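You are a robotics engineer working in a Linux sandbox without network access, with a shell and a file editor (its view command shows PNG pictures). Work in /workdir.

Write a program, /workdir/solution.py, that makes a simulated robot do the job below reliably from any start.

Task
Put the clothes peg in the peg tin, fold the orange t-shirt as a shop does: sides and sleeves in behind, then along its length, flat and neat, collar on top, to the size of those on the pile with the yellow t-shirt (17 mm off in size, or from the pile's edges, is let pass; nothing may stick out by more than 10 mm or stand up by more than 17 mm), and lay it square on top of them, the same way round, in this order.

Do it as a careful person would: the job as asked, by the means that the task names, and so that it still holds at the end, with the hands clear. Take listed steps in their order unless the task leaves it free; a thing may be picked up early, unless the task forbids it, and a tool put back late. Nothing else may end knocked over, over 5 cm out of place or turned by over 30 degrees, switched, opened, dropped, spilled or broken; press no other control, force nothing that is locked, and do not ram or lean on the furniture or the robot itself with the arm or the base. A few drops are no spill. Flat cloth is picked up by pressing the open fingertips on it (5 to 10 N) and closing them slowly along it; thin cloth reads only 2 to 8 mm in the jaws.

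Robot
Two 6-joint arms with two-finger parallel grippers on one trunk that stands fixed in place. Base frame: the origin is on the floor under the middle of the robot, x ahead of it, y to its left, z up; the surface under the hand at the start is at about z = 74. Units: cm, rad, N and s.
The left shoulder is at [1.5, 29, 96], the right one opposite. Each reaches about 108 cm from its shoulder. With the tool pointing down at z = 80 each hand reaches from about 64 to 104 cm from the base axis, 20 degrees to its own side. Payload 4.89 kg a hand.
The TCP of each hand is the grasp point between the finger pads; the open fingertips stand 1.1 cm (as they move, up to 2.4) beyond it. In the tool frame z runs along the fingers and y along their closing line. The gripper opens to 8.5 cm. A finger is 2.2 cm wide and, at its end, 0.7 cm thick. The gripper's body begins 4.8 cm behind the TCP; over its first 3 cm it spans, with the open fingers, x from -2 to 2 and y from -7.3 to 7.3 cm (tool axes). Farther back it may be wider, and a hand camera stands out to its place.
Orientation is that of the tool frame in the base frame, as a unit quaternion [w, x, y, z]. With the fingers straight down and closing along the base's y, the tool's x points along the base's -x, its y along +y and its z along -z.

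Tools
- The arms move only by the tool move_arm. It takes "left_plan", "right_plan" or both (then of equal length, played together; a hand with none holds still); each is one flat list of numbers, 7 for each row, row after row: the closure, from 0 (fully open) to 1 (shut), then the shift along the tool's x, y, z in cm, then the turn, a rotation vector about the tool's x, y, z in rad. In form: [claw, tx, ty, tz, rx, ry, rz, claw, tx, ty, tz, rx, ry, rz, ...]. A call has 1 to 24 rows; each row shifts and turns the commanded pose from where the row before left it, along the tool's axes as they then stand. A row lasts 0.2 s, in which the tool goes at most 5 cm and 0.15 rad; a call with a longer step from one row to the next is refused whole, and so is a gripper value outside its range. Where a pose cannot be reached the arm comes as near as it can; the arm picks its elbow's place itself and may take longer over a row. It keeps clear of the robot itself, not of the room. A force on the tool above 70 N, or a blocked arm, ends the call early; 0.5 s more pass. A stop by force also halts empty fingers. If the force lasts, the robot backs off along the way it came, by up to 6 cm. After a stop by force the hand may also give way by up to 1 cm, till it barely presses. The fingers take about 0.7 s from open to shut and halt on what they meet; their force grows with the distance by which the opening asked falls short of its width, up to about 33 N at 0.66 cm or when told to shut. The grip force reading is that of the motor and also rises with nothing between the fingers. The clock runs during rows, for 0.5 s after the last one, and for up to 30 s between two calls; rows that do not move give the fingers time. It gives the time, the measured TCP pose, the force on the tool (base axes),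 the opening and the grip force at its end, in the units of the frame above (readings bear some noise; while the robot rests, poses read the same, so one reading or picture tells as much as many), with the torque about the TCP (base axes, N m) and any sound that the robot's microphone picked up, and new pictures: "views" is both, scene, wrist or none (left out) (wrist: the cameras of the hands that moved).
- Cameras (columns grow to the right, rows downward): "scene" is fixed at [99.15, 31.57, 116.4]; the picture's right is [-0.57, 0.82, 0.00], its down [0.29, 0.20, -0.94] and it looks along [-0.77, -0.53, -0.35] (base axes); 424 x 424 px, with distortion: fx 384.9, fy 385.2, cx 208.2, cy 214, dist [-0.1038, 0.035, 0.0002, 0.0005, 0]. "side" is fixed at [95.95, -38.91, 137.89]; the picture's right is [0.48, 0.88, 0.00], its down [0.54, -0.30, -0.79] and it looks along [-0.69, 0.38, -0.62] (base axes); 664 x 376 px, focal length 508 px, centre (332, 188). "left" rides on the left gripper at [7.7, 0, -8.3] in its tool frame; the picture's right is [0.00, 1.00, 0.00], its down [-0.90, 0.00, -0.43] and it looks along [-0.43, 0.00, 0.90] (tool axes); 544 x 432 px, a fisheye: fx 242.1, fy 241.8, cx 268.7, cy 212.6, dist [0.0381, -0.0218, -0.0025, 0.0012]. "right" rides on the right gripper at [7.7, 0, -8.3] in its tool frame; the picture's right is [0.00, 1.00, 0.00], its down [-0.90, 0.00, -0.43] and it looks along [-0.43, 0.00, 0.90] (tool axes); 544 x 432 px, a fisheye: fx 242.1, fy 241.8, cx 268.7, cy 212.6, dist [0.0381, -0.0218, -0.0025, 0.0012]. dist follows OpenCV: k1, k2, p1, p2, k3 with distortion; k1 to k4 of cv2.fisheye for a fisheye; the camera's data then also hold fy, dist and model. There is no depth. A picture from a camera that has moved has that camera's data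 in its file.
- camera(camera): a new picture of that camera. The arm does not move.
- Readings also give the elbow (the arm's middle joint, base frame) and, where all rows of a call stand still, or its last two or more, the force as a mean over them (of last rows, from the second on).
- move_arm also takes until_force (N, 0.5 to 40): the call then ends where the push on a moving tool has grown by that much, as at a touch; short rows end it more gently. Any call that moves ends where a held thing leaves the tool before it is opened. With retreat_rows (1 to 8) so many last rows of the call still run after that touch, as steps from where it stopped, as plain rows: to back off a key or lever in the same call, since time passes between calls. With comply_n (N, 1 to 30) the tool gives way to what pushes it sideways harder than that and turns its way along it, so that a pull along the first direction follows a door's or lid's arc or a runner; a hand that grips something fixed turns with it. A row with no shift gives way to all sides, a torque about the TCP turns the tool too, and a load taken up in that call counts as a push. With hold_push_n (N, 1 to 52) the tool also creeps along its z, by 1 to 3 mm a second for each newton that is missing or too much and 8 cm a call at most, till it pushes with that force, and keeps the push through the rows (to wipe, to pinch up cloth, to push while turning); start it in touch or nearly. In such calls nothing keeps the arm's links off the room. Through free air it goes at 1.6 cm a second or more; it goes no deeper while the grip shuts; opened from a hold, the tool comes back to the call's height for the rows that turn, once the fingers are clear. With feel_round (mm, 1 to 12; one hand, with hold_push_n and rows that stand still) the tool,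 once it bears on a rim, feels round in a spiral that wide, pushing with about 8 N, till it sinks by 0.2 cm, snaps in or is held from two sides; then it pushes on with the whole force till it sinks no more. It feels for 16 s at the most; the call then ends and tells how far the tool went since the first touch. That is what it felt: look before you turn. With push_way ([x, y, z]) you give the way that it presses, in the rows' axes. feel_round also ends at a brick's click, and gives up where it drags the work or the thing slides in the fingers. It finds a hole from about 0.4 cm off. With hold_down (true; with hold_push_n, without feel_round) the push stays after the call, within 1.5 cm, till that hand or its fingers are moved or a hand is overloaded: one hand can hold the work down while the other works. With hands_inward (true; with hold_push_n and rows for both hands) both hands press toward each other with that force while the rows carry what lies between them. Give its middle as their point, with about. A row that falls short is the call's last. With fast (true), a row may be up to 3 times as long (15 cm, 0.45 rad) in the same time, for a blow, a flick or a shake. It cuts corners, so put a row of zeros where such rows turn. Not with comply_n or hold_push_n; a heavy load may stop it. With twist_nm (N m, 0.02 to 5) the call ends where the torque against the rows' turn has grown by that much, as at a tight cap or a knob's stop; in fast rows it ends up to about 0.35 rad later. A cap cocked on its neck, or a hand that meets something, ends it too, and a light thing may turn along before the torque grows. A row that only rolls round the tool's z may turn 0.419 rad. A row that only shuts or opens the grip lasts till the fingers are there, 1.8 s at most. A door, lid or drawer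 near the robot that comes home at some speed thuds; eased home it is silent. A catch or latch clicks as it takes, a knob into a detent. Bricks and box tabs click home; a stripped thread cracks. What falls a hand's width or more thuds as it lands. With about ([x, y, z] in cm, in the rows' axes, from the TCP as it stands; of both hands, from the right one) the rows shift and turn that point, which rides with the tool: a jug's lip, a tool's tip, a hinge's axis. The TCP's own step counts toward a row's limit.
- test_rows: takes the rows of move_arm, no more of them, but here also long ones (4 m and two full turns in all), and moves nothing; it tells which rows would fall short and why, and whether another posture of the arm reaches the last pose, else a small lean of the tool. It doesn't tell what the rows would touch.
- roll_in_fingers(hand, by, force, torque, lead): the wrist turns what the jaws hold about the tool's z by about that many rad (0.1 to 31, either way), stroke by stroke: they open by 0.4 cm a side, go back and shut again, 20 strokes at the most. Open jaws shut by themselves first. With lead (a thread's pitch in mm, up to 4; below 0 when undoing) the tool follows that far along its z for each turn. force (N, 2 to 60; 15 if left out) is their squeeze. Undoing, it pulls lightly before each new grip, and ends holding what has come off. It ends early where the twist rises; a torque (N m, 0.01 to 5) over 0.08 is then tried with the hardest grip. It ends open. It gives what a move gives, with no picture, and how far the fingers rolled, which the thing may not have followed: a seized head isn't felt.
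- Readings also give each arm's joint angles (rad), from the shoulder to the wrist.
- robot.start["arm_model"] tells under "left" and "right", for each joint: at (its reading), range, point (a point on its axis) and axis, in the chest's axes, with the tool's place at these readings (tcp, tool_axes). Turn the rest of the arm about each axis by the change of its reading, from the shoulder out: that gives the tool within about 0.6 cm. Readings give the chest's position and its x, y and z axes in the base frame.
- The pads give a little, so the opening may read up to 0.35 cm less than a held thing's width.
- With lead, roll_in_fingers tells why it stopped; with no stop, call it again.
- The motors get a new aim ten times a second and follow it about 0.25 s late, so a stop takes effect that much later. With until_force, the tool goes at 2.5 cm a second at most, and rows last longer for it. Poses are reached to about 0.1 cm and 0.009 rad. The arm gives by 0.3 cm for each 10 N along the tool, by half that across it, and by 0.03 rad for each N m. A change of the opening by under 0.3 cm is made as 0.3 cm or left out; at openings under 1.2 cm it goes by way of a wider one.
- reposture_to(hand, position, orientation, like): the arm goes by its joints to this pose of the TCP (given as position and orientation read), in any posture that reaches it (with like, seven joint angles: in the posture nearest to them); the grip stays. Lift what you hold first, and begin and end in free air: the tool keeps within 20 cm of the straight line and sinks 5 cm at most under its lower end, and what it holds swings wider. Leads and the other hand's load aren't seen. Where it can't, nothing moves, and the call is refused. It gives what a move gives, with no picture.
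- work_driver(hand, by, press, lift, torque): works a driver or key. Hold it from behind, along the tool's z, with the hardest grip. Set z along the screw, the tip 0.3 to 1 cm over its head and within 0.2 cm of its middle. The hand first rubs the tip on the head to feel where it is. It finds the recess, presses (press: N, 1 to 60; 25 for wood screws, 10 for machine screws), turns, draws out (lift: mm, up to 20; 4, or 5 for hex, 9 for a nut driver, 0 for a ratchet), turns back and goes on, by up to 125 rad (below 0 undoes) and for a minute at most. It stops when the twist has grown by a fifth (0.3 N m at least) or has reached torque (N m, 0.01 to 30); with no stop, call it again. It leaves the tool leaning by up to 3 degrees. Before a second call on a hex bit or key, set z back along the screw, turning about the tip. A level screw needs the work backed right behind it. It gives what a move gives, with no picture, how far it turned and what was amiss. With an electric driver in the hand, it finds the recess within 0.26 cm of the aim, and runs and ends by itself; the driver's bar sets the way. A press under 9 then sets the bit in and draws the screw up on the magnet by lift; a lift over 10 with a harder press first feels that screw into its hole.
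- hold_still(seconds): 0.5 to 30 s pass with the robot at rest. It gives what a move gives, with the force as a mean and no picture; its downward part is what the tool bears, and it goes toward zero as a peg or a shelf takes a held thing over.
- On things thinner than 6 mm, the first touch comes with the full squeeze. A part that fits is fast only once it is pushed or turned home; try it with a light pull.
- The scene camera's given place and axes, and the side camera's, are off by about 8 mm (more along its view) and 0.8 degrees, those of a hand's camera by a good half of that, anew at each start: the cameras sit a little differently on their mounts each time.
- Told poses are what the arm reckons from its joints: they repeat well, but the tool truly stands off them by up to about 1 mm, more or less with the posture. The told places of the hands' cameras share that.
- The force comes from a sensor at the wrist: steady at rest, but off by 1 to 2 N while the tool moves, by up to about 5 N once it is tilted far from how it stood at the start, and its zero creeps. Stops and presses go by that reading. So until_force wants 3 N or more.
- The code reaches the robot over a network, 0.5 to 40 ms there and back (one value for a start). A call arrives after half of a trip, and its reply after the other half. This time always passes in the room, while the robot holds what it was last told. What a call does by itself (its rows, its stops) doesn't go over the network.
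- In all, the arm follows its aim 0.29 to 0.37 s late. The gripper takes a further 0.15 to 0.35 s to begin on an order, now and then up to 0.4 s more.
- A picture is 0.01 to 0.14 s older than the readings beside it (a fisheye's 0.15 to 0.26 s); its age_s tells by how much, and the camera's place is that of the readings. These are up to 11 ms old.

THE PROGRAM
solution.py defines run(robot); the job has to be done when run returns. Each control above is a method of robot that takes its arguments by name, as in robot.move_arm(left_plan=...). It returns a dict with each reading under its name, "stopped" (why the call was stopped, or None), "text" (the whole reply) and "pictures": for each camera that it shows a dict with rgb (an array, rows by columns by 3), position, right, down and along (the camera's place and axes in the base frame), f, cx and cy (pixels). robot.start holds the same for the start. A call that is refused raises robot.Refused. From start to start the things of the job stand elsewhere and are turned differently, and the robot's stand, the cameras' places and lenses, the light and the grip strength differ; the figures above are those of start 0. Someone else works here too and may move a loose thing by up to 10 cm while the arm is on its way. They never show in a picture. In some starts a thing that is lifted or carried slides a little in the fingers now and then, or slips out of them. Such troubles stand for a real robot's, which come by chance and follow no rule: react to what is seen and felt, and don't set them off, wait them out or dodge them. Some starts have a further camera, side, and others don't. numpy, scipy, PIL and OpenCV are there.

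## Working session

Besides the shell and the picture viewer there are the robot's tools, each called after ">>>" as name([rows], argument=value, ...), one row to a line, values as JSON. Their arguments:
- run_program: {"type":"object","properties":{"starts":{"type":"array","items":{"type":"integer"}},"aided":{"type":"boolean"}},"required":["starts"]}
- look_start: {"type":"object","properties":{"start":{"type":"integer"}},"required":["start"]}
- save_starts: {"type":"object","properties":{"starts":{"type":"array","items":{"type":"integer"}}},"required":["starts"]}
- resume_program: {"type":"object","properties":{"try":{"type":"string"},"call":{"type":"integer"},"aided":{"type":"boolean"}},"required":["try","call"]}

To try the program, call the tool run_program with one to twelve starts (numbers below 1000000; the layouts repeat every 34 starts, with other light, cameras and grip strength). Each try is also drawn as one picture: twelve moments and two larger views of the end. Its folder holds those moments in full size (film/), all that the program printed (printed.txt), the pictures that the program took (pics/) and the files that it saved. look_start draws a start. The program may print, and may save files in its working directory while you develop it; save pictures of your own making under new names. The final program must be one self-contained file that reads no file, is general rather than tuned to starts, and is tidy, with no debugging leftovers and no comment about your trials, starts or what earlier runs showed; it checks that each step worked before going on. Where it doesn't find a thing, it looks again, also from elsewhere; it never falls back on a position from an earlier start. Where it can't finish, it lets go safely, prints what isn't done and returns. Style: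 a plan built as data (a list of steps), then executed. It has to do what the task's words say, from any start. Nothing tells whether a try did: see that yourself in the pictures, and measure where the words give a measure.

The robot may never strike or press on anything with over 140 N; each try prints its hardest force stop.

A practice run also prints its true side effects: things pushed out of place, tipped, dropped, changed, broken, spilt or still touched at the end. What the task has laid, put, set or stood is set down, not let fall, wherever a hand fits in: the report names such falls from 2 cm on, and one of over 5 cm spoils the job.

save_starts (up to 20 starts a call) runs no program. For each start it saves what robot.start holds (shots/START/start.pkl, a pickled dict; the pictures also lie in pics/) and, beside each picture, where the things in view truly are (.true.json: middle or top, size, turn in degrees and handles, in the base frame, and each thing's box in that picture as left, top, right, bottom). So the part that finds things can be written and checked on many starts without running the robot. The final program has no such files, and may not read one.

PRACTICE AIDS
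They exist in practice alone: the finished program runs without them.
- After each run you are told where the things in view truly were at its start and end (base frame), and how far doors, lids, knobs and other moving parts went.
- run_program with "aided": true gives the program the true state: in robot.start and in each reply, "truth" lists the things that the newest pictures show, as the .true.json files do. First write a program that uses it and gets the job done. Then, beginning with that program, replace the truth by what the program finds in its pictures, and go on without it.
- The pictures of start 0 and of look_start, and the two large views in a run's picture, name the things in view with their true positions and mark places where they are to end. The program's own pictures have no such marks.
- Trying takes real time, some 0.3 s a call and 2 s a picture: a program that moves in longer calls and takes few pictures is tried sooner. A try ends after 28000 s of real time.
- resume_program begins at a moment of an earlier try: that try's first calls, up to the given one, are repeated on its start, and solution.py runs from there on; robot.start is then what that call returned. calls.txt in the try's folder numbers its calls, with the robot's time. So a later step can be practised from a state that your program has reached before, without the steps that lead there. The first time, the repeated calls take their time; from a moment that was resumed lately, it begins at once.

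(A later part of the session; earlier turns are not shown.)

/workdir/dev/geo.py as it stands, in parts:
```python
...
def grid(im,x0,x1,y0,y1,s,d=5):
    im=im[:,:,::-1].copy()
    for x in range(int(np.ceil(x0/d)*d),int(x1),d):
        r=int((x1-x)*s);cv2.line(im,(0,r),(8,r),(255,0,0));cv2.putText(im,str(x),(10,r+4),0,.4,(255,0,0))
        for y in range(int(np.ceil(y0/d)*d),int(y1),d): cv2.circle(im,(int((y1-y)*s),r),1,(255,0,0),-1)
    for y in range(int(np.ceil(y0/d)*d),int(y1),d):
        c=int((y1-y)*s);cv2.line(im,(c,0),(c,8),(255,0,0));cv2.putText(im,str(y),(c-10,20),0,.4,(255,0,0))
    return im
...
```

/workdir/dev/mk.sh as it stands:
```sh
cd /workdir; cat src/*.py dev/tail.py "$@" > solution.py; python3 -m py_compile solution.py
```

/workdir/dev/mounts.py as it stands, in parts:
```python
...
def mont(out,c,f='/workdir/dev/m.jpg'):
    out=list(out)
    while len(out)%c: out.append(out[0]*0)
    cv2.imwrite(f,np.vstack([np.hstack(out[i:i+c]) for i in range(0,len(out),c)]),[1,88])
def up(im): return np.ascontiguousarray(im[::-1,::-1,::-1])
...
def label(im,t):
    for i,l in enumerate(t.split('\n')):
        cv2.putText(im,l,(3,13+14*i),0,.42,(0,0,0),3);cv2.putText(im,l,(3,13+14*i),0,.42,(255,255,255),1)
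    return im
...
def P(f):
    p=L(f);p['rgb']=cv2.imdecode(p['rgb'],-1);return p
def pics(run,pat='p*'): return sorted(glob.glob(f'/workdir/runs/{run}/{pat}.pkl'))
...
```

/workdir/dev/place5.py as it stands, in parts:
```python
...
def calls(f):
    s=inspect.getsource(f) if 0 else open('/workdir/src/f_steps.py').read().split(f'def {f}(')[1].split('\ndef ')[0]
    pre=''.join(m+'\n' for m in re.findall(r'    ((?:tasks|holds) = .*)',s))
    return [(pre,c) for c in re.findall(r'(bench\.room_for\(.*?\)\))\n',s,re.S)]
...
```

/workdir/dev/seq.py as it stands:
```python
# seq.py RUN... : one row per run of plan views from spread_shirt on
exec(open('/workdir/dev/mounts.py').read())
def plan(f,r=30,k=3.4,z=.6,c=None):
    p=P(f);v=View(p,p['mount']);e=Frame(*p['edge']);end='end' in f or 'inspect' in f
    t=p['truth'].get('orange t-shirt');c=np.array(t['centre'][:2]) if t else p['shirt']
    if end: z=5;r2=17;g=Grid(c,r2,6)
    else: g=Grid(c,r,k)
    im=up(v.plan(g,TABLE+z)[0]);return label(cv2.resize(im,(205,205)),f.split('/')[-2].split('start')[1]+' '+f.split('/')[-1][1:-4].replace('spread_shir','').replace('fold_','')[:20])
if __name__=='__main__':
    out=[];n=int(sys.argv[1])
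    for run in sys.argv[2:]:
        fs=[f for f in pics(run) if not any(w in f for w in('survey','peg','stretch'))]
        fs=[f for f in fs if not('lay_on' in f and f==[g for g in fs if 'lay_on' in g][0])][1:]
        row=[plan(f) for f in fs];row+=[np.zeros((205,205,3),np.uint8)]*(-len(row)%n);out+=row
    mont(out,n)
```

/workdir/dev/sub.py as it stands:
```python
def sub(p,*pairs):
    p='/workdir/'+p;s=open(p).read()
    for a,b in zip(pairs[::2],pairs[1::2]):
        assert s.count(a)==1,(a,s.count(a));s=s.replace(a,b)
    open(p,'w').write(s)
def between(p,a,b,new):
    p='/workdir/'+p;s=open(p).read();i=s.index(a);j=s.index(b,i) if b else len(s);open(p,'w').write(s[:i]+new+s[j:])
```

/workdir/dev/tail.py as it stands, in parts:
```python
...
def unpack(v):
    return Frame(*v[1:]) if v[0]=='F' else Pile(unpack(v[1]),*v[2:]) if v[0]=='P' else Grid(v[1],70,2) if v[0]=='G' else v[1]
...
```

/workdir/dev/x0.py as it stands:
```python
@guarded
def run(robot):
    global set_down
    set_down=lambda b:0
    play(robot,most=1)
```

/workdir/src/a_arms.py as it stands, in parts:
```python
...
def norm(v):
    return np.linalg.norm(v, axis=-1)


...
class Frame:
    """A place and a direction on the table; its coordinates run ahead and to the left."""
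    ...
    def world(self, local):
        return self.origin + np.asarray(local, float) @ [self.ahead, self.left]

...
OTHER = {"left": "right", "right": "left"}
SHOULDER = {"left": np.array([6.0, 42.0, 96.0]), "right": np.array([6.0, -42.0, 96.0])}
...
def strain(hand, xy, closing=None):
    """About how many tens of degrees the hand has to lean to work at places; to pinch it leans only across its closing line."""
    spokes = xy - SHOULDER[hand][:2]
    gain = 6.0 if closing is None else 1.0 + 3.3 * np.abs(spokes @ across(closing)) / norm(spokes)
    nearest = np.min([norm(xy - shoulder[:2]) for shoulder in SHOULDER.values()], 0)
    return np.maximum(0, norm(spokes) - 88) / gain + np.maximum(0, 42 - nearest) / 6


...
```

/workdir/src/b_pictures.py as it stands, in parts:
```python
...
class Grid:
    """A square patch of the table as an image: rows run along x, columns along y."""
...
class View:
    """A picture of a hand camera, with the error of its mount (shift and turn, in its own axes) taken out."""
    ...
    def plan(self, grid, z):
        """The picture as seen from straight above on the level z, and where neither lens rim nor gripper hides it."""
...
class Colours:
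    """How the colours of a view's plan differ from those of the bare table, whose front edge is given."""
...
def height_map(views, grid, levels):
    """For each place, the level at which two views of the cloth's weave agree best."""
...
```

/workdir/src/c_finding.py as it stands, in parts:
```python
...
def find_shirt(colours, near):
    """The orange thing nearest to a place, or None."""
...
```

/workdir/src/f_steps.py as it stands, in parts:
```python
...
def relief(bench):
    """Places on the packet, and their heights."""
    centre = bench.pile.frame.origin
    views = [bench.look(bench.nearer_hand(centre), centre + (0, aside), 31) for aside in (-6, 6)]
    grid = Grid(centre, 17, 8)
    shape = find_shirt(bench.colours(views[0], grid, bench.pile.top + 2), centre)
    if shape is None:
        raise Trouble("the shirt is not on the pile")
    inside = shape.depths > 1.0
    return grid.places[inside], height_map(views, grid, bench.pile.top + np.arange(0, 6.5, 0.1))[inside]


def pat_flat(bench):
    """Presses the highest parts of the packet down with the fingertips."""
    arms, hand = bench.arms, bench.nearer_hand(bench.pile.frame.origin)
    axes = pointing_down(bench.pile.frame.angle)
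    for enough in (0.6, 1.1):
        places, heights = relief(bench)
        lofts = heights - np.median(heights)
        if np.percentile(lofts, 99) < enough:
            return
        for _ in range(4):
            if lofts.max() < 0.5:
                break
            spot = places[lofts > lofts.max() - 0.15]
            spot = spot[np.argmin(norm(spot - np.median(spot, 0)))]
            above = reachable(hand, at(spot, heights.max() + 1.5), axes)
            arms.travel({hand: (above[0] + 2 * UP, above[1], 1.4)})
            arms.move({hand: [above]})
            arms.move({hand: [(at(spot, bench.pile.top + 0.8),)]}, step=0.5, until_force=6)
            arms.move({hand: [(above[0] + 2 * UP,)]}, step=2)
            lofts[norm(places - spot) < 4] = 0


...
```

View /workdir/dev/m.jpg

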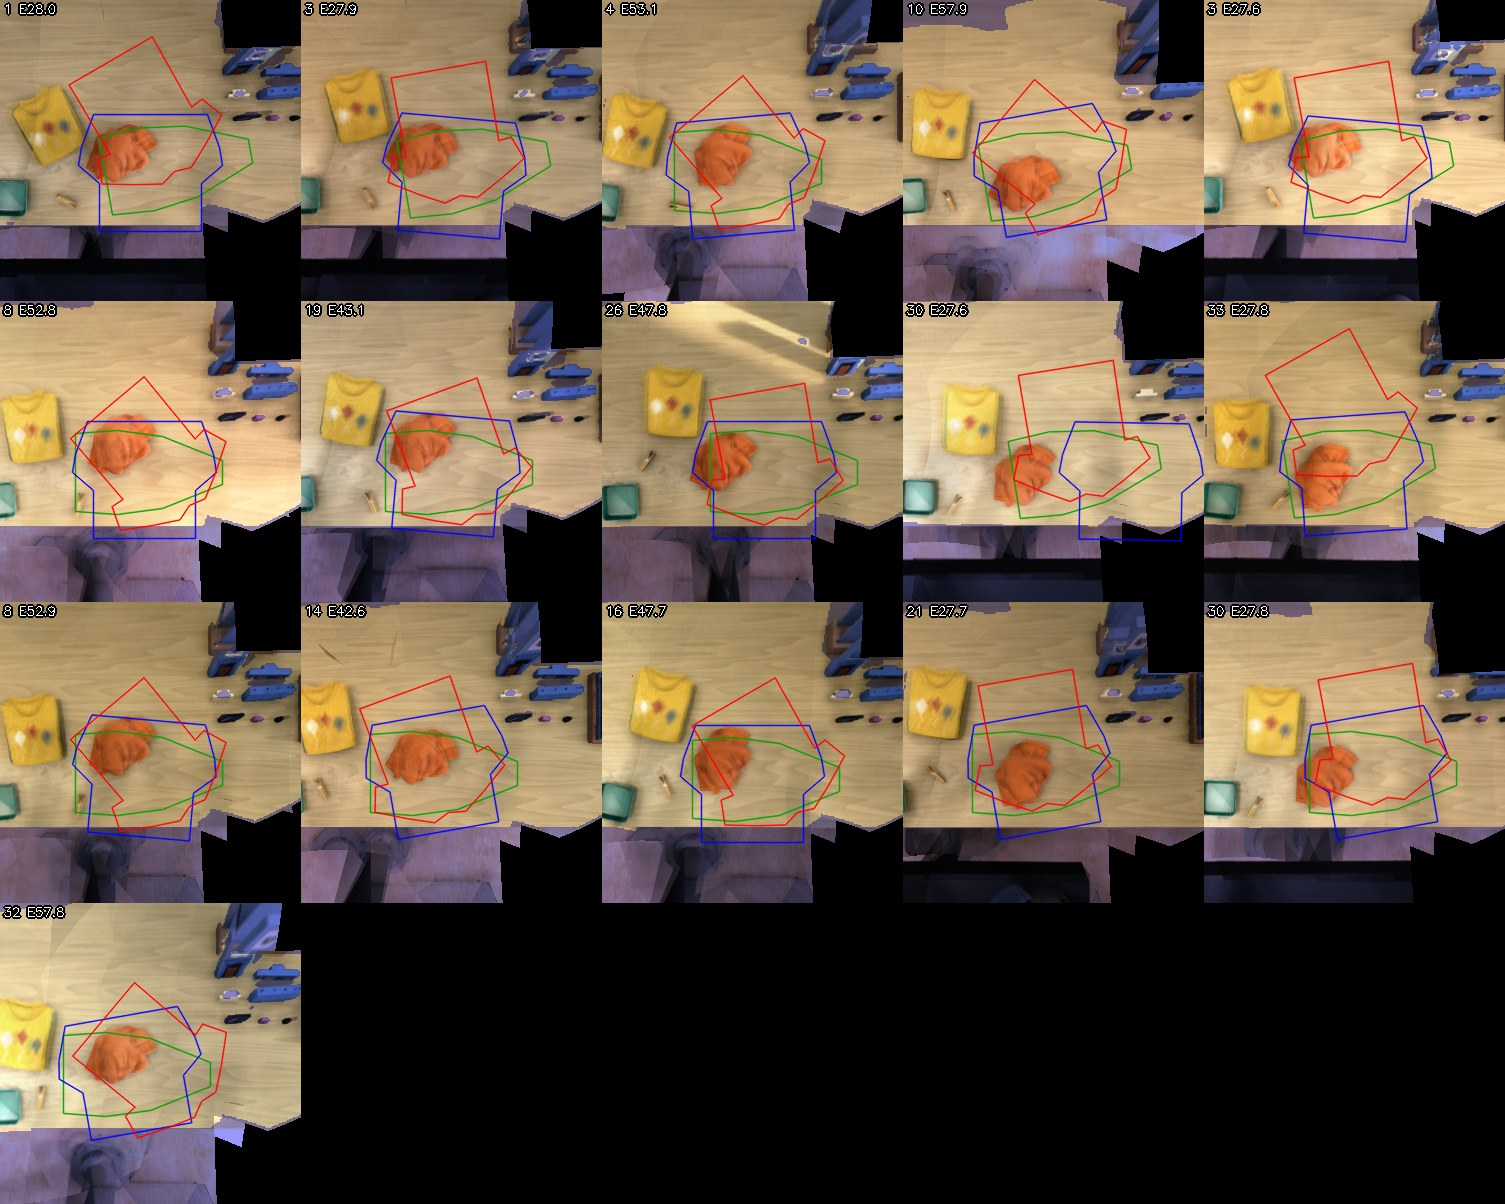

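```bash
cd /workdir; python3 - <<'E'
import sys;sys.path.insert(0,'dev')
from sub import *
sub('src/a_arms.py','''    nearest = np.min([norm(xy - shoulder[:2]) for shoulder in SHOULDER.values()], 0)
    return np.maximum(0, norm(spokes) - 88) / gain + np.maximum(0, 42 - nearest) / 6''','''    cramp = np.maximum(0, 42 - norm(spokes)) / 6 + np.maximum(0, 40 - norm(xy - SHOULDER[OTHER[hand]][:2])) / 4
    return np.maximum(0, norm(spokes) - 88) / gain + cramp''')
E
python3 dev/place5.py 039_start268 040_start293 037_start207 037_start205 039_start271 040_start302
cat > dev/hm.py <<'E'
exec(open('/workdir/dev/mounts.py').read())
exec(open('/workdir/dev/tail.py').read().split('def pack')[1].join(['def pack','']).split('RUN=run')[0])
def cm(h,m): 
    im=cv2.applyColorMap(np.uint8(np.clip((h-79.2)/4,0,1)*255),cv2.COLORMAP_TURBO)[:,:,::-1].copy();im[~m]//=4;return im
out=[]
for run in sys.argv[1:]:
    fs=pics(run,'p*relief*')
    for k in (0,len(fs)-2):
        ps=[P(f) for f in fs[k:k+2]];V=[View(p,p['mount']) for p in ps];pile=unpack(ps[0]['pile']);c=pile.frame.origin;g=Grid(c,17,8)
        sh=find_shirt(Colours(V[0],Frame(*ps[0]['edge']),g,pile.top+2),c);lv=pile.top+np.arange(0,6.5,.1)
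        h=height_map(V,g,lv);m=sh.depths>1
        out+=[label(up(V[0].plan(g,pile.top+2.3)[0]),run[-3:]+f' top {pile.top:.1f}'),label(up(cm(h,m)),str(np.percentile(h[m],[50,95,99.5]).round(1)))]
        if 'NEW' in globals(): pass
mont(out,4)
E
python3 dev/hm.py 040_start280 040_start286 040_start302 040_start304
```

```text
30 [44. -5.]-81 [ 23. -32.]-1 [ 38. -25.]9 [[(0, 4), (0, 0)], [(0, 0), (0, 0)]] 3.0
21 [ 46. -23.]-90 [ 25. -38.]-5 [ 38. -44.]10 [[(8, 36), (0, 0)], [(0, 4), (0, 0)]] 1.8
3 [ 44. -19.]-80 [ 25. -30.]-5 [ 38. -34.]10 [[(0, 16), (0, 0)], [(0, 0), (0, 0)]] 2.2
1 [ 45. -10.]-80 [ 26. -21.]0 [ 46. -29.]30 [[(0, 0), (0, 0)], [(0, 0), (0, 0)]] 2.6
33 [44. -5.]-81 [ 26. -24.]4 [ 43. -27.]19 [[(0, 0), (0, 0)], [(0, 0), (0, 0)]] 2.5
30 [46. -3.]-90 [ 27. -25.]10 [ 38. -25.]10 [[(0, 4), (0, 0)], [(0, 0), (0, 0)]] 2.5
```

View /workdir/dev/m.jpg

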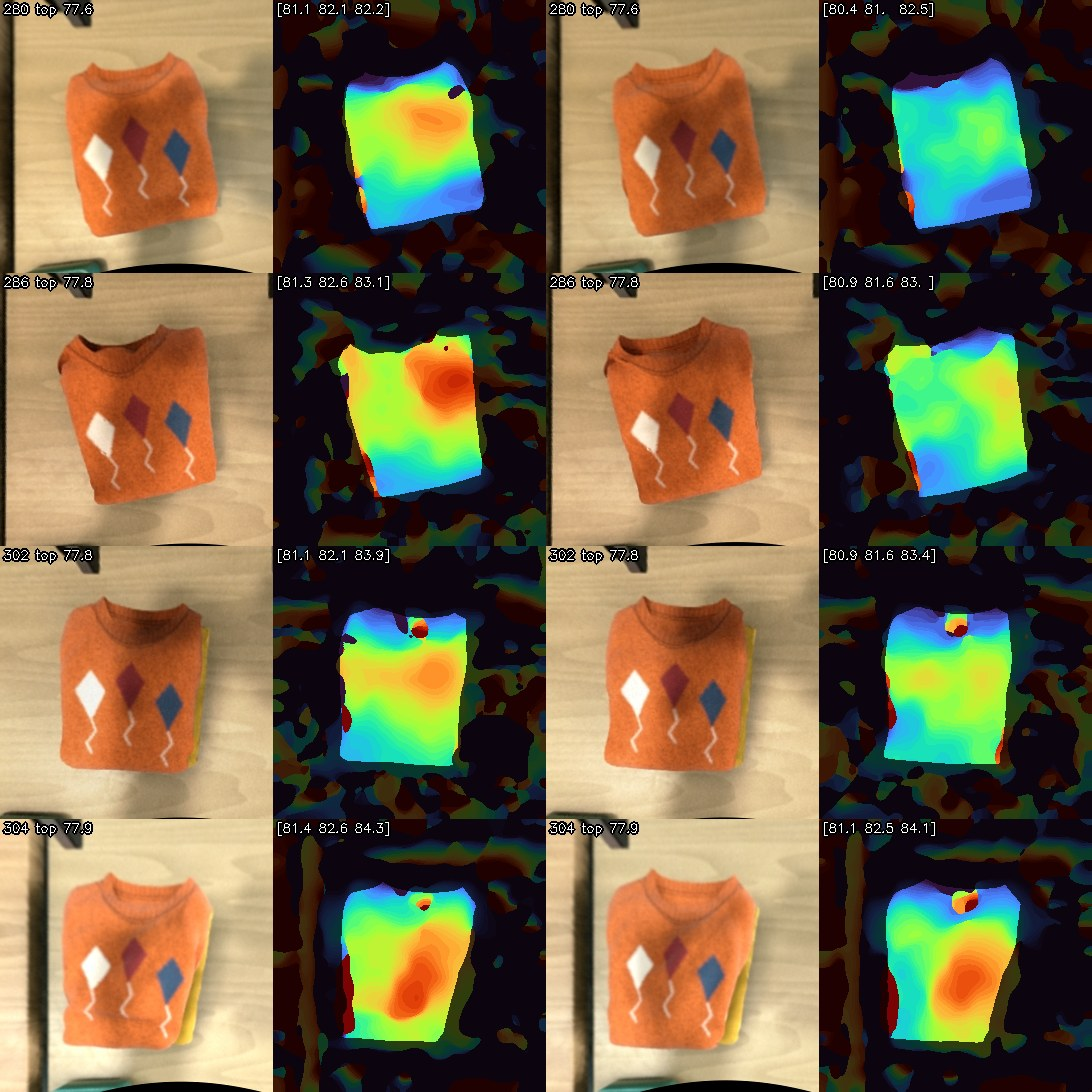

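```bash
cd /workdir; python3 - <<'E'
import sys;sys.path.insert(0,'dev')
from sub import *
sub('src/f_steps.py','''    """Places on the packet, and their heights."""''','''    """Places on the packet, short of its rim and its neck, and their heights."""''',
'''    inside = shape.depths > 1.0
    return grid.places[inside], height_map(views, grid, bench.pile.top + np.arange(0, 6.5, 0.1))[inside]''',
'''    neck = bench.pile.frame.world((bench.pile.length / 2, 0))
    inside = (shape.depths > 1.6) & (norm(grid.places - neck) > 5.5)
    heights = height_map(views, grid, bench.pile.top + np.arange(0, 6.5, 0.1)) * (shape.depths > 0.6)
    return grid.places[inside], ndimage.grey_opening(heights, 2 * grid.per_cm)[inside]''',
'''    for enough in (0.6, 1.1):''','''    for enough in (0.5, 0.8):''')
E
sed -i 's/h=height_map(V,g,lv);m=sh.depths>1/h=ndimage.grey_opening(height_map(V,g,lv)*(sh.depths>.6),16);m=(sh.depths>1.6)\&(norm(g.places-pile.frame.world((pile.length\/2,0)))>5.5)/' dev/hm.py; python3 dev/hm.py 040_start280 040_start286 040_start302 040_start304; sh dev/mk.sh dev/x0.py
```

```text
(no output)
```

View /workdir/dev/m.jpg

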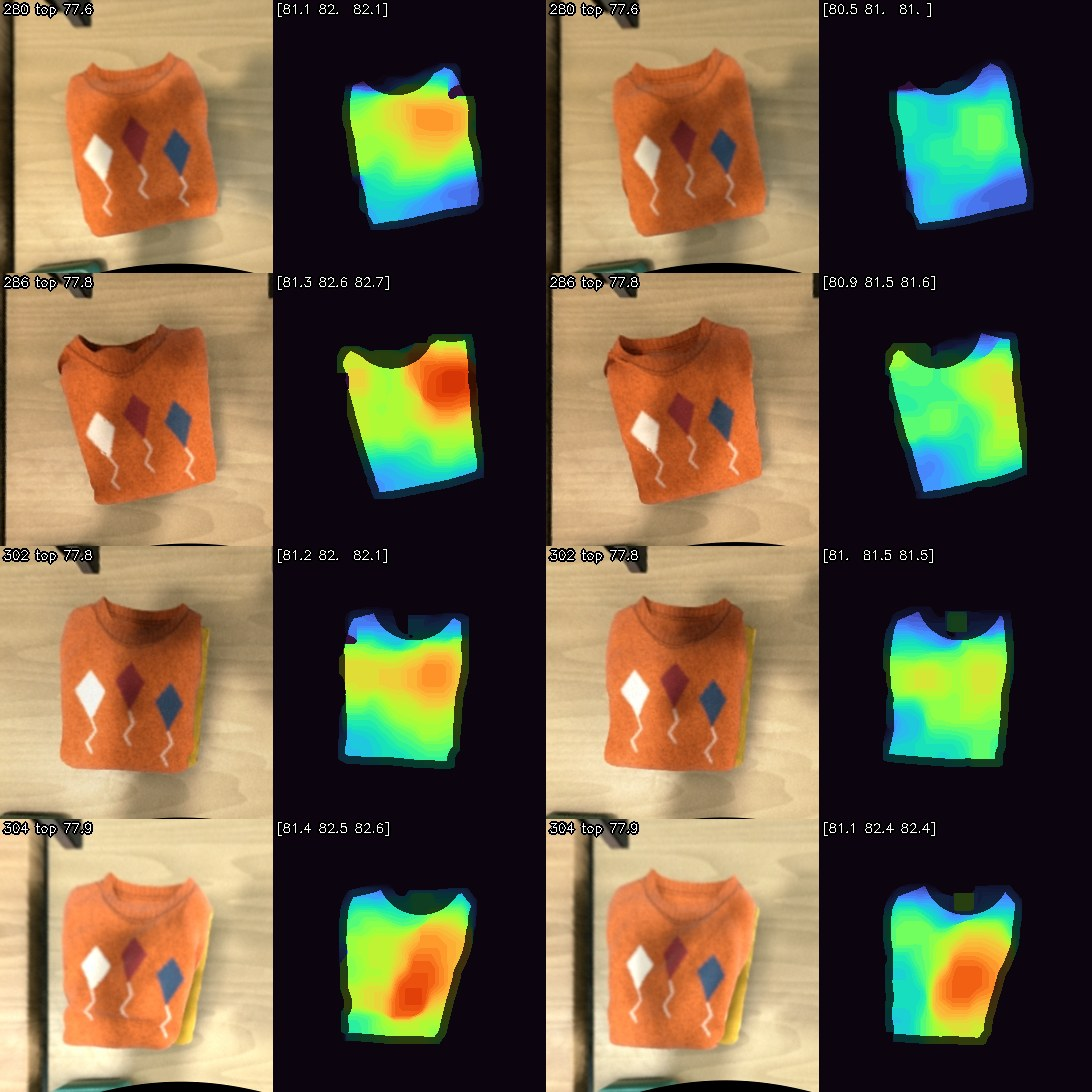

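>>> run_program(starts=[322,327,325,335,315,317])

```text
start 322: the program ran to its end; ended at 371 s after 205 calls; force stops 0; side effects: none; picture: runs/041_start322/film.png
truly, at the start (base frame, cm): clothes peg middle [61.3, -1.9, 74.8], turned 22.0 degrees; peg tin top [56.3, 14.9, 74.4], turned -102.0 degrees; orange t-shirt middle [70.0, -20.2, 77.2], its own corners (two of the hem, then the upper outer ends) [[62.7, -23.4, 74.1], [69.2, -20.1, 74.1], [78.0, -27.7, 74.1], [62.1, -14.9, 74.1]], the middle of its top edge [78.6, -19.4, 74.5], 20% lying open; peg tin middle [56.3, 14.9, 76.0], turned -102.0 degrees; mug middle [80.0, 38.0, 80.7], turned -70.0 degrees; folded yellow t-shirt middle [87.3, -0.3, 77.1], turned -103.0 degrees; folded blue t-shirt middle [88.3, -0.4, 75.0], turned -106.0 degrees; kettle switch middle [94.3, 37.3, 79.8], turned to 0.0 degrees (shut 0.0, open 14.0)
truly, at the end (base frame, cm): clothes peg middle [56.4, 14.8, 75.2], turned -56.0 degrees; peg tin top [56.3, 14.9, 74.4], turned -102.0 degrees; orange t-shirt middle [86.5, 0.9, 79.6], its own corners (two of the hem, then the upper outer ends) [[94.7, 3.1, 78.5], [92.7, -2.7, 78.8], [89.5, 4.6, 79.5], [92.7, -0.8, 80.4]], the middle of its top edge [98.4, -2.2, 78.4], 27% lying open; folded yellow t-shirt middle [87.8, 0.3, 77.1], turned -101.0 degrees; folded blue t-shirt middle [88.3, -0.4, 75.0], turned -105.0 degrees; kettle switch middle [94.3, 37.3, 79.8], turned to 0.0 degrees (shut 0.0, open 14.0); mug middle [80.0, 38.0, 80.7], turned -70.0 degrees; peg tin middle [56.3, 14.9, 76.0], turned -102.0 degrees; kettle lid middle [104.0, 42.5, 97.5], turned to -0.0 degrees (shut 0.0, open 82.0); kettle middle [104.0, 39.7, 87.4], turned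 -90.0 degrees; kettle base middle [104.0, 42.8, 77.1], turned -90.0 degrees; miniature television middle [83.5, -61.0, 76.7], turned -86.0 degrees
truly, parts that move: kettle switch turns from 0 (shut) to 14 (open) degrees: 0 at the start, 0 to 0 on the way, 0 at the end; kettle lid turns from 0 (shut) to 82 (open) degrees: -0 at the start, -0 to -0 on the way, -0 at the end
Done.
x -11.9..11.7 y -9.2..9.3 size 23.5x18.5
relief [81.0, 81.3, 81.4]

start 327: the program ran to its end; ended at 299 s after 154 calls; force stops 0; side effects: none; picture: runs/041_start327/film.png
truly, at the start (base frame, cm): clothes peg middle [45.2, -6.9, 74.8], turned 49.0 degrees; peg tin top [37.3, 9.0, 74.4], turned -85.0 degrees; orange t-shirt middle [45.4, -35.4, 77.2], its own corners (two of the hem, then the upper outer ends) [[38.3, -38.9, 74.1], [44.6, -35.4, 74.1], [53.8, -42.6, 74.1], [37.3, -30.5, 74.1]], the middle of its top edge [54.0, -34.2, 74.5], 21% lying open; folded yellow t-shirt middle [68.1, -7.5, 77.1], turned -98.0 degrees; peg tin middle [37.3, 9.0, 76.0], turned -85.0 degrees; folded blue t-shirt middle [69.1, -7.8, 75.0], turned -100.0 degrees; mug middle [60.0, 33.0, 80.7], turned -70.0 degrees; miniature fireplace middle [79.2, -64.0, 81.5], turned -84.0 degrees; kettle switch middle [74.3, 32.3, 79.8], turned to 0.0 degrees (shut 0.0, open 14.0); miniature television middle [63.5, -66.0, 76.7], turned -86.0 degrees; miniature window shade middle [71.3, -64.0, 75.4], turned -88.0 degrees; kettle lid middle [84.1, 37.5, 97.5], turned to -0.0 degrees (shut 0.0, open 82.0); kettle middle [84.0, 34.7, 87.4], turned -90.0 degrees
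truly, at the end (base frame, cm): clothes peg middle [37.3, 9.1, 75.2], turned -40.0 degrees; peg tin top [37.3, 9.0, 74.4], turned -85.0 degrees; orange t-shirt middle [67.9, -6.6, 79.3], its own corners (two of the hem, then the upper outer ends) [[76.2, 1.9, 75.7], [74.0, -11.5, 79.1], [71.7, -3.3, 79.8], [72.8, -8.6, 80.8]], the middle of its top edge [80.1, -8.3, 77.7], 30% lying open; folded yellow t-shirt middle [68.0, -7.5, 77.1], turned -98.0 degrees; folded blue t-shirt middle [69.1, -7.8, 75.0], turned -100.0 degrees; mug middle [60.0, 33.0, 80.7], turned -70.0 degrees; kettle lid middle [84.1, 37.5, 97.5], turned to -0.0 degrees (shut 0.0, open 82.0); mug middle [60.0, 49.0, 80.7], turned -120.0 degrees; kettle switch middle [74.3, 32.3, 79.8], turned to 0.0 degrees (shut 0.0, open 14.0); kettle middle [84.0, 34.7, 87.4], turned -90.0 degrees; teaspoon middle [59.0, 61.0, 76.7], turned 170.0 degrees; kettle base middle [84.0, 37.8, 77.1], turned -90.0 degrees; peg tin middle [37.3, 9.0, 76.0], turned -85.0 degrees
truly, parts that move: kettle switch turns from 0 (shut) to 14 (open) degrees: 0 at the start, 0 to 0 on the way, 0 at the end; kettle lid turns from 0 (shut) to 82 (open) degrees: -0 at the start, -0 to -0 on the way, -0 at the end
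Could not lay the shirt square on the pile: the result is not as it should be.
Not done: spread the shirt face down; fold the left side in; fold the right side in; fold the left sleeve in; fold the right sleeve in; fold the shirt along its length; lay the shirt square on the pile; pat the shirt flat.
x -11.3..12.2 y -9.2..11.3 size 23.5x20.5
relief [80.5, 81.7, 81.7]

start 325: the program ran to its end; ended at 329 s after 180 calls; force stops 0; side effects: none; picture: runs/041_start325/film.png
truly, at the start (base frame, cm): clothes peg middle [51.2, -9.4, 74.8], turned 22.0 degrees; peg tin top [54.3, 15.3, 74.4], turned -86.0 degrees; orange t-shirt middle [71.0, -25.6, 77.2], its own corners (two of the hem, then the upper outer ends) [[63.1, -25.6, 74.1], [70.4, -25.2, 74.1], [75.5, -35.7, 74.1], [66.0, -17.6, 74.1]], the middle of its top edge [79.3, -28.3, 74.5], 21% lying open; peg tin middle [54.3, 15.3, 76.0], turned -86.0 degrees; miniature television middle [78.5, -61.0, 76.7], turned -86.0 degrees; mug middle [75.0, 38.0, 80.7], turned -70.0 degrees; miniature window shade middle [86.3, -59.0, 75.4], turned -88.0 degrees; folded yellow t-shirt middle [81.4, -2.8, 77.1], turned -101.0 degrees
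truly, at the end (base frame, cm): clothes peg middle [54.2, 15.4, 75.2], turned -40.0 degrees; peg tin top [54.3, 15.3, 74.4], turned -86.0 degrees; orange t-shirt middle [79.7, -2.5, 79.6], its own corners (two of the hem, then the upper outer ends) [[87.5, -2.0, 78.8], [86.5, -5.8, 79.0], [81.5, 2.4, 80.0], [82.1, -8.3, 80.3]], the middle of its top edge [91.3, -6.0, 78.3], 26% lying open; folded yellow t-shirt middle [81.3, -2.8, 77.1], turned -101.0 degrees; folded blue t-shirt middle [82.3, -3.0, 75.0], turned -104.0 degrees; mug middle [75.0, 38.0, 80.7], turned -70.0 degrees; mug middle [75.0, 54.0, 80.7], turned -120.0 degrees; teaspoon middle [74.0, 66.0, 76.7], turned 170.0 degrees; peg tin middle [54.3, 15.3, 76.0], turned -86.0 degrees; kettle lid middle [99.1, 42.5, 97.5], turned to -0.0 degrees (shut 0.0, open 82.0); kettle switch middle [89.3, 37.3, 79.8], turned to 0.0 degrees (shut 0.0, open 14.0); kettle middle [99.0, 39.7, 87.4], turned -90.0 degrees
truly, parts that move: kettle switch turns from 0 (shut) to 14 (open) degrees: 0 at the start, 0 to 0 on the way, 0 at the end; kettle lid turns from 0 (shut) to 82 (open) degrees: -0 at the start, -0 to -0 on the way, -0 at the end
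Done.
x -11.9..11.1 y -9.2..9.0 size 23.0x18.2
relief [80.7, 81.1, 81.1]

start 335: the program ran to its end; ended at 322 s after 173 calls; force stops 0; side effects: none; picture: runs/041_start335/film.png
truly, at the start (base frame, cm): clothes peg middle [52.2, -3.3, 74.8], turned 176.0 degrees; peg tin top [52.1, 8.4, 74.4], turned -115.0 degrees; orange t-shirt middle [61.6, -31.7, 77.2], its own corners (two of the hem, then the upper outer ends) [[53.7, -31.0, 74.1], [61.0, -31.3, 74.1], [65.0, -42.2, 74.1], [57.4, -23.3, 74.1]], the middle of its top edge [69.6, -35.3, 74.5], 21% lying open; peg tin middle [52.1, 8.4, 76.0], turned -115.0 degrees; miniature television middle [78.5, -66.0, 76.7], turned -86.0 degrees; folded yellow t-shirt middle [81.7, -2.1, 77.1], turned -61.0 degrees; folded blue t-shirt middle [82.3, -1.6, 75.0], turned -63.0 degrees; miniature window shade middle [86.3, -64.0, 75.4], turned -88.0 degrees; mug middle [75.0, 33.0, 80.7], turned -70.0 degrees
truly, at the end (base frame, cm): clothes peg middle [52.2, 8.5, 75.2], turned -162.0 degrees; peg tin top [52.1, 8.4, 74.4], turned -115.0 degrees; orange t-shirt middle [81.7, -2.1, 79.5], its own corners (two of the hem, then the upper outer ends) [[84.8, 10.3, 78.3], [88.7, -1.6, 79.1], [85.8, 5.3, 79.1], [86.8, -7.8, 80.2]], the middle of its top edge [91.4, 5.6, 78.3], 29% lying open; folded yellow t-shirt middle [82.3, -1.5, 77.1], turned -60.0 degrees; folded blue t-shirt middle [82.3, -1.6, 75.0], turned -63.0 degrees; mug middle [75.0, 49.0, 80.7], turned -120.0 degrees; mug middle [75.0, 33.0, 80.7], turned -70.0 degrees; teaspoon middle [74.0, 61.0, 76.7], turned 170.0 degrees; kettle switch middle [89.3, 32.3, 79.8], turned to 0.0 degrees (shut 0.0, open 14.0);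 peg tin middle [52.1, 8.4, 76.0], turned -115.0 degrees; kettle lid middle [99.1, 37.5, 97.5], turned to -0.0 degrees (shut 0.0, open 82.0); kettle middle [99.0, 34.7, 87.4], turned -90.0 degrees; kettle base middle [99.0, 37.8, 77.1], turned -90.0 degrees
truly, parts that move: kettle switch turns from 0 (shut) to 14 (open) degrees: 0 at the start, 0 to 0 on the way, 0 at the end; kettle lid turns from 0 (shut) to 82 (open) degrees: -0 at the start, -0 to -0 on the way, -0 at the end
Done.
x -11.9..12.5 y -9.8..10.3 size 24.4x20.1
relief [80.6, 81.1, 81.2]

start 315: the program ran to its end; ended at 340 s after 183 calls; force stops 0; side effects: none; picture: runs/041_start315/film.png
truly, at the start (base frame, cm): clothes peg middle [47.4, -5.6, 74.8], turned 46.0 degrees; peg tin top [43.5, 12.9, 74.4], turned -103.0 degrees; orange t-shirt middle [46.5, -23.8, 77.2], its own corners (two of the hem, then the upper outer ends) [[38.9, -26.0, 74.1], [45.8, -23.6, 74.1], [53.5, -32.4, 74.1], [39.5, -17.5, 74.1]], the middle of its top edge [55.2, -24.2, 74.5], 21% lying open; peg tin middle [43.5, 12.9, 76.0], turned -103.0 degrees; folded yellow t-shirt middle [66.8, 0.5, 77.1], turned -105.0 degrees; folded blue t-shirt middle [67.7, 0.5, 75.0], turned -107.0 degrees; mug middle [65.0, 38.0, 80.7], turned -70.0 degrees; miniature television middle [68.5, -61.0, 76.7], turned -86.0 degrees; kettle switch middle [79.3, 37.3, 79.8], turned to 0.0 degrees (shut 0.0, open 14.0)
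truly, at the end (base frame, cm): clothes peg middle [43.8, 12.7, 75.2], turned -58.0 degrees; peg tin top [43.5, 12.9, 74.4], turned -103.0 degrees; orange t-shirt middle [65.2, 1.0, 79.7], its own corners (two of the hem, then the upper outer ends) [[73.8, 2.3, 78.8], [72.2, -3.8, 78.7], [67.6, 5.8, 79.6], [69.3, 0.2, 80.5]], the middle of its top edge [76.5, -2.5, 78.3], 26% lying open; folded yellow t-shirt middle [66.7, 0.5, 77.1], turned -105.0 degrees; folded blue t-shirt middle [67.7, 0.5, 75.0], turned -107.0 degrees; peg tin middle [43.5, 12.9, 76.0], turned -103.0 degrees; kettle switch middle [79.3, 37.3, 79.8], turned to 0.0 degrees (shut 0.0, open 14.0); mug middle [65.0, 38.0, 80.7], turned -70.0 degrees; kettle middle [89.0, 39.7, 87.4], turned -90.0 degrees; kettle lid middle [89.0, 42.5, 97.5], turned to -0.0 degrees (shut 0.0, open 82.0); miniature television middle [68.5, -61.0, 76.7], turned -86.0 degrees; miniature window shade middle [76.3, -59.0, 75.4], turned -88.0 degrees; miniature fireplace middle [84.2, -59.0, 81.5], turned -84.0 degrees
truly, parts that move: kettle switch turns from 0 (shut) to 14 (open) degrees: 0 at the start, 0 to 0 on the way, 0 at the end; kettle lid turns from 0 (shut) to 82 (open) degrees: -0 at the start, -0 to -0 on the way, -0 at the end
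Done.
x -11.9..10.6 y -8.9..8.9 size 22.6x17.8
relief [80.9, 81.3, 81.5]

start 317: the program ran to its end; ended at 308 s after 168 calls; force stops 0; side effects: none; picture: runs/041_start317/film.png
truly, at the start (base frame, cm): clothes peg middle [40.9, -8.9, 74.8], turned 6.0 degrees; peg tin top [40.5, 6.6, 74.4], turned -97.0 degrees; orange t-shirt middle [54.5, -25.4, 77.2], its own corners (two of the hem, then the upper outer ends) [[46.6, -25.8, 74.1], [53.8, -25.1, 74.1], [59.3, -35.4, 74.1], [49.1, -17.7, 74.1]], the middle of its top edge [62.9, -27.8, 74.5], 21% lying open; folded yellow t-shirt middle [63.3, -3.2, 77.1], turned -64.0 degrees; folded blue t-shirt middle [64.0, -2.7, 75.0], turned -67.0 degrees; peg tin middle [40.5, 6.6, 76.0], turned -97.0 degrees; miniature television middle [68.5, -66.0, 76.7], turned -86.0 degrees; mug middle [65.0, 33.0, 80.7], turned -70.0 degrees
truly, at the end (base frame, cm): clothes peg middle [40.7, 6.3, 75.2], turned -51.0 degrees; peg tin top [40.5, 6.6, 74.4], turned -97.0 degrees; orange t-shirt middle [62.7, -3.6, 79.6], its own corners (two of the hem, then the upper outer ends) [[68.9, 2.8, 78.7], [71.5, -3.4, 78.5], [63.9, 2.4, 79.8], [68.1, -3.5, 81.2]], the middle of its top edge [73.2, 2.2, 78.3], 28% lying open; folded yellow t-shirt middle [63.3, -3.2, 77.1], turned -64.0 degrees; folded blue t-shirt middle [64.0, -2.7, 75.0], turned -67.0 degrees; mug middle [65.0, 49.0, 80.7], turned -120.0 degrees; mug middle [65.0, 33.0, 80.7], turned -70.0 degrees; peg tin middle [40.5, 6.6, 76.0], turned -97.0 degrees; teaspoon middle [64.0, 61.0, 76.7], turned 170.0 degrees; kettle switch middle [79.3, 32.3, 79.8], turned to 0.0 degrees (shut 0.0, open 14.0); kettle lid middle [89.0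, 37.5, 97.5], turned to -0.0 degrees (shut 0.0, open 82.0); kettle middle [89.0, 34.7, 87.4], turned -90.0 degrees
truly, parts that move: kettle switch turns from 0 (shut) to 14 (open) degrees: 0 at the start, 0 to 0 on the way, 0 at the end; kettle lid turns from 0 (shut) to 82 (open) degrees: -0 at the start, -0 to -0 on the way, -0 at the end
Done.
x -11.5..11.7 y -9.9..10.4 size 23.2x20.3
relief [80.8, 81.2, 81.2]
```

```bash
cd /workdir; cat dev/big2.py dev/big.py dev/seq2.py; python3 dev/big2.py 041_start322 041_start327 041_start325 041_start335 041_start315 041_start317; grep -H MEASURE runs/041*/log.txt | cut -c1-250
```

```text
# big2.py RUN... : flat, sides, left sleeve, strip, packet, laid, final + height map
exec(open('/workdir/dev/big.py').read().split("if __name__")[0])
def hm(a,b):
    ps=[P(a),P(b)];vs=[View(p,p['mount']) for p in ps];F=Frame(*ps[0]['pile'][1][1:]);G=Grid((0,0),17.5,10);G.places=F.world(G.places)
    H=height_map(vs,G,np.arange(77.5,84,.1));m=G.depth(ndimage.binary_fill_holes(Colours(vs[0],Frame(*ps[0]['edge']),G,80).cloth()))>.8
    im=cv2.applyColorMap(np.uint8(np.clip((H-78.2)/4.5,0,1)*255*m),cv2.COLORMAP_TURBO)[::-1,::-1,:][:,35:-35].copy();return label(im,str(np.percentile(H[m],[50,90,97]).round(1)))
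out=[]
for run in sys.argv[1:]:
    fs=pics(run);chk=[f for f in fs if f[:-6].endswith('_')];sp=[f for f in fs if f.endswith('shir_r.pkl')]
    row=[big(f) for f in ([sp[-1]]+chk[2:7]+chk[7:][-1:])];r=[f for f in fs if 'relief' in f]
    if r: row=row[:5]+row[-1:]+[hm(*r[-2:])]
    out+=row[:7]+[row[0]*0]*(7-len(row))
mont(out,7)
# big.py COLS RUN:idx,idx ... : axis-aligned plan views with a 2 cm scale and guide lines
exec(open('/workdir/dev/mounts.py').read())
def big(f,k=7):
    p=P(f);v=View(p,p['mount']);T=p['truth'];o=T.get('orange t-shirt');on=p.get("pile") and norm(p["shirt"]-p["pile"][1][1])<8
    G=Grid((0,0),25,k);xy=G.places.copy()
    if on: F=Frame(*p["pile"][1][1:]);z=79.4;G.places=F.world(xy*0.7)
    else: F=Frame(*(p['axis'] or next(a for a in (L(g)['axis'] for g in pics(f.split('/')[-2])) if a))).moved(20);z=74.9;G.places=F.world(xy)
    im=v.plan(G,z)[0].copy()
    if on: draw(im,G,np.array([(1,1),(1,-1),(-1,-1),(-1,1)])*(11.45,9.45)/0.7,(0,0,255))
    else:
        for y in(-9,0,9): draw(im,G,[(-24,y),(24,y)],(0,0,255),False)
        draw(im,G,[(-20,-12),(-20,12)],(0,0,255),False)
    w=int(5*k);return label(up(im[:,w:-w]),f.split('/')[-2].split('start')[1]+' '+f.split('/')[-1][1:-4][:24])
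if __name__=='__main__':
    out=[]
    for a in sys.argv[2:]:
        run,ix=a.split(':');fs=pics(run)
        out+=[big(fs[int(i)-1] if int(i)>0 else fs[int(i)]) for i in ix.split(',')]
    mont(out,int(sys.argv[1]))
# seq2.py N RUN... : all shirt views incl. stretch
exec(open('/workdir/dev/seq.py').read().split("if __name__")[0])
out=[];n=int(sys.argv[1])
for run in sys.argv[2:]:
    fs=[f for f in pics(run) if not any(w in f for w in('survey','peg'))]
    row=[plan(f) for f in fs];row+=[np.zeros((205,205,3),np.uint8)]*(-len(row)%n);out+=row
mont(out,n)
runs/041_start315/log.txt:MEASURE x -11.9..10.6 y -8.9..8.9 size 22.6x17.8 | L [8.3, 8.4, 8.6, 8.9, 8.6] R [8.7, 8.9, 8.6, 8.6, 8.7] back [-11.1, -11.6, -11.9] front [10.6, 10.6]
runs/041_start317/log.txt:MEASURE x -11.5..11.7 y -9.9..10.4 size 23.2x20.3 | L [8.0, 8.5, 9.1, 10.1, 10.3] R [8.3, 8.8, 9.4, 9.8, 9.0] back [-11.1, -11.3, -11.4] front [11.2, 11.7]
runs/041_start322/log.txt:MEASURE x -11.9..11.7 y -9.2..9.3 size 23.5x18.5 | L [8.1, 8.9, 9.3, 9.0, 8.6] R [7.2, 7.6, 8.5, 8.8, 9.0] back [-11.5, -11.8, -10.2] front [11.4, 11.7]
runs/041_start325/log.txt:MEASURE x -11.9..11.1 y -9.2..9.0 size 23.0x18.2 | L [8.1, 8.2, 8.8, 9.0, 8.5] R [7.7, 8.0, 8.3, 8.9, 9.0] back [-10.9, -11.4, -11.8] front [11.1, 10.8]
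runs/041_start327/log.txt:MEASURE x -11.3..12.2 y -9.2..11.3 size 23.5x20.5 | L [9.1, 10.0, 11.2, 11.0, 9.9] R [8.5, 7.8, 8.9, 8.9, 8.2] back [-11.2, -11.1, -10.6] front [12.2, 12.2]
runs/041_start335/log.txt:MEASURE x -11.9..12.5 y -9.8..10.3 size 24.4x20.1 | L [9.1, 9.4, 9.9, 10.2, 9.4] R [8.7, 8.9, 9.4, 9.5, 9.5] back [-11.3, -11.4, -11.7] front [10.7, 12.5]
```

View /workdir/dev/m.jpg

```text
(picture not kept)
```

```bash
cd /workdir; for r in 327 335 322 325 315 317; do echo "-- $r"; sed -n '/== 3/,/== 4/p' runs/041_start$r/log.txt | grep -E 'fold_over|easiest|l:z|half_w' | cut -c1-150; grep -E 'excess' runs/041_start$r/log.txt | tr '\n' ' '; done; python3 dev/big.py 6 041_start327:19,21,23,24,26,27 041_start335:19,21,23,24,26,-1; ls runs/041_start327/*.pkl | tail -14
```

```text
-- 327
  [79] 158.0s fold_over [74.5, -23.81] [-0.18, 0.98] 7.20 -0.30 1.10
       easiest_axes -> {r:yaw10,lean0}
         l:z103.8 w2.64 r:z74.3 w0.32
       l:z103.8 w2.64 r:z82.0 w2.64
 half_widths -> [[8.0], [7.9]]
excess 1.0603764838366754 excess 0.9845384497151048 -- 335
  [79] 154.7s fold_over [71.8, -15.33] [-0.63, 0.78] 6.79 -0.30 1.10
       easiest_axes -> {r:yaw39,lean0}
         l:z103.9 w2.64 r:z74.3 w0.24
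       l:z103.8 w2.64 r:z82.2 w2.64
 half_widths -> [[7.7], [7.6]]
excess -0.5390775372089918 excess 0.46641391378835806 -- 322
  [106] 199.7s fold_over [81.4, -13.52] [-0.48, 0.88] 7.13 -0.30 1.10
       easiest_axes -> {r:yaw29,lean0}
         l:z104.0 w2.6 r:z74.3 w0.23
       l:z104.0 w2.6 r:z82.2 w2.65
 half_widths -> [[7.2], [7.1]]
excess 1.735933534105241 excess 0.07102752416253466 -- 325
  [79] 151.6s fold_over [79.45, -16.47] [-0.36, 0.93] 7.26 -0.30 1.10
       easiest_axes -> {r:yaw21,lean0}
         l:z103.9 w2.65 r:z74.3 w0.31
       l:z103.9 w2.65 r:z82.1 w2.58
 half_widths -> [[7.1], [7.1]]
excess -0.03549358640698941 excess -0.030975481312765396 -- 315
  [79] 156.8s fold_over [76.82, -14.83] [-0.22, 0.98] 7.20 -0.30 1.10
       easiest_axes -> {r:yaw13,lean0}
         l:z104.0 w2.56 r:z74.3 w0.26
       l:z104.0 w2.56 r:z82.0 w2.62
 half_widths -> [[8.0], [7.7]]
excess 1.5453314054213116 excess -0.03256910991319195 -- 317
  [81] 155.6s fold_over [76.35, -13.79] [-0.54, 0.84] 7.11 -0.30 1.10
       easiest_axes -> {r:yaw33,lean0}
         l:z103.9 w2.56 r:z74.1 w0.24
       l:z103.9 w2.56 r:z82.1 w2.65
 half_widths -> [[7.8], [7.7]]
excess 0.47514712222394806 excess 0.3567451499165504 runs/041_start327/p16_spread_shir_r.pkl
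runs/041_start327/p17_spread_shir_r.pkl
runs/041_start327/p18__r.pkl
runs/041_start327/p19__r.pkl
runs/041_start327/p20_fold_sleeve_r.pkl
runs/041_start327/p21__r.pkl
runs/041_start327/p22_fold_sleeve_r.pkl
runs/041_start327/p23__r.pkl
runs/041_start327/p24__r.pkl
runs/041_start327/p25_lay_on_pile_r.pkl
runs/041_start327/p26_lay_on_pile_l.pkl
runs/041_start327/p27__r.pkl
runs/041_start327/p28_end-relief_r.pkl
runs/041_start327/p29_end-relief_r.pkl
```

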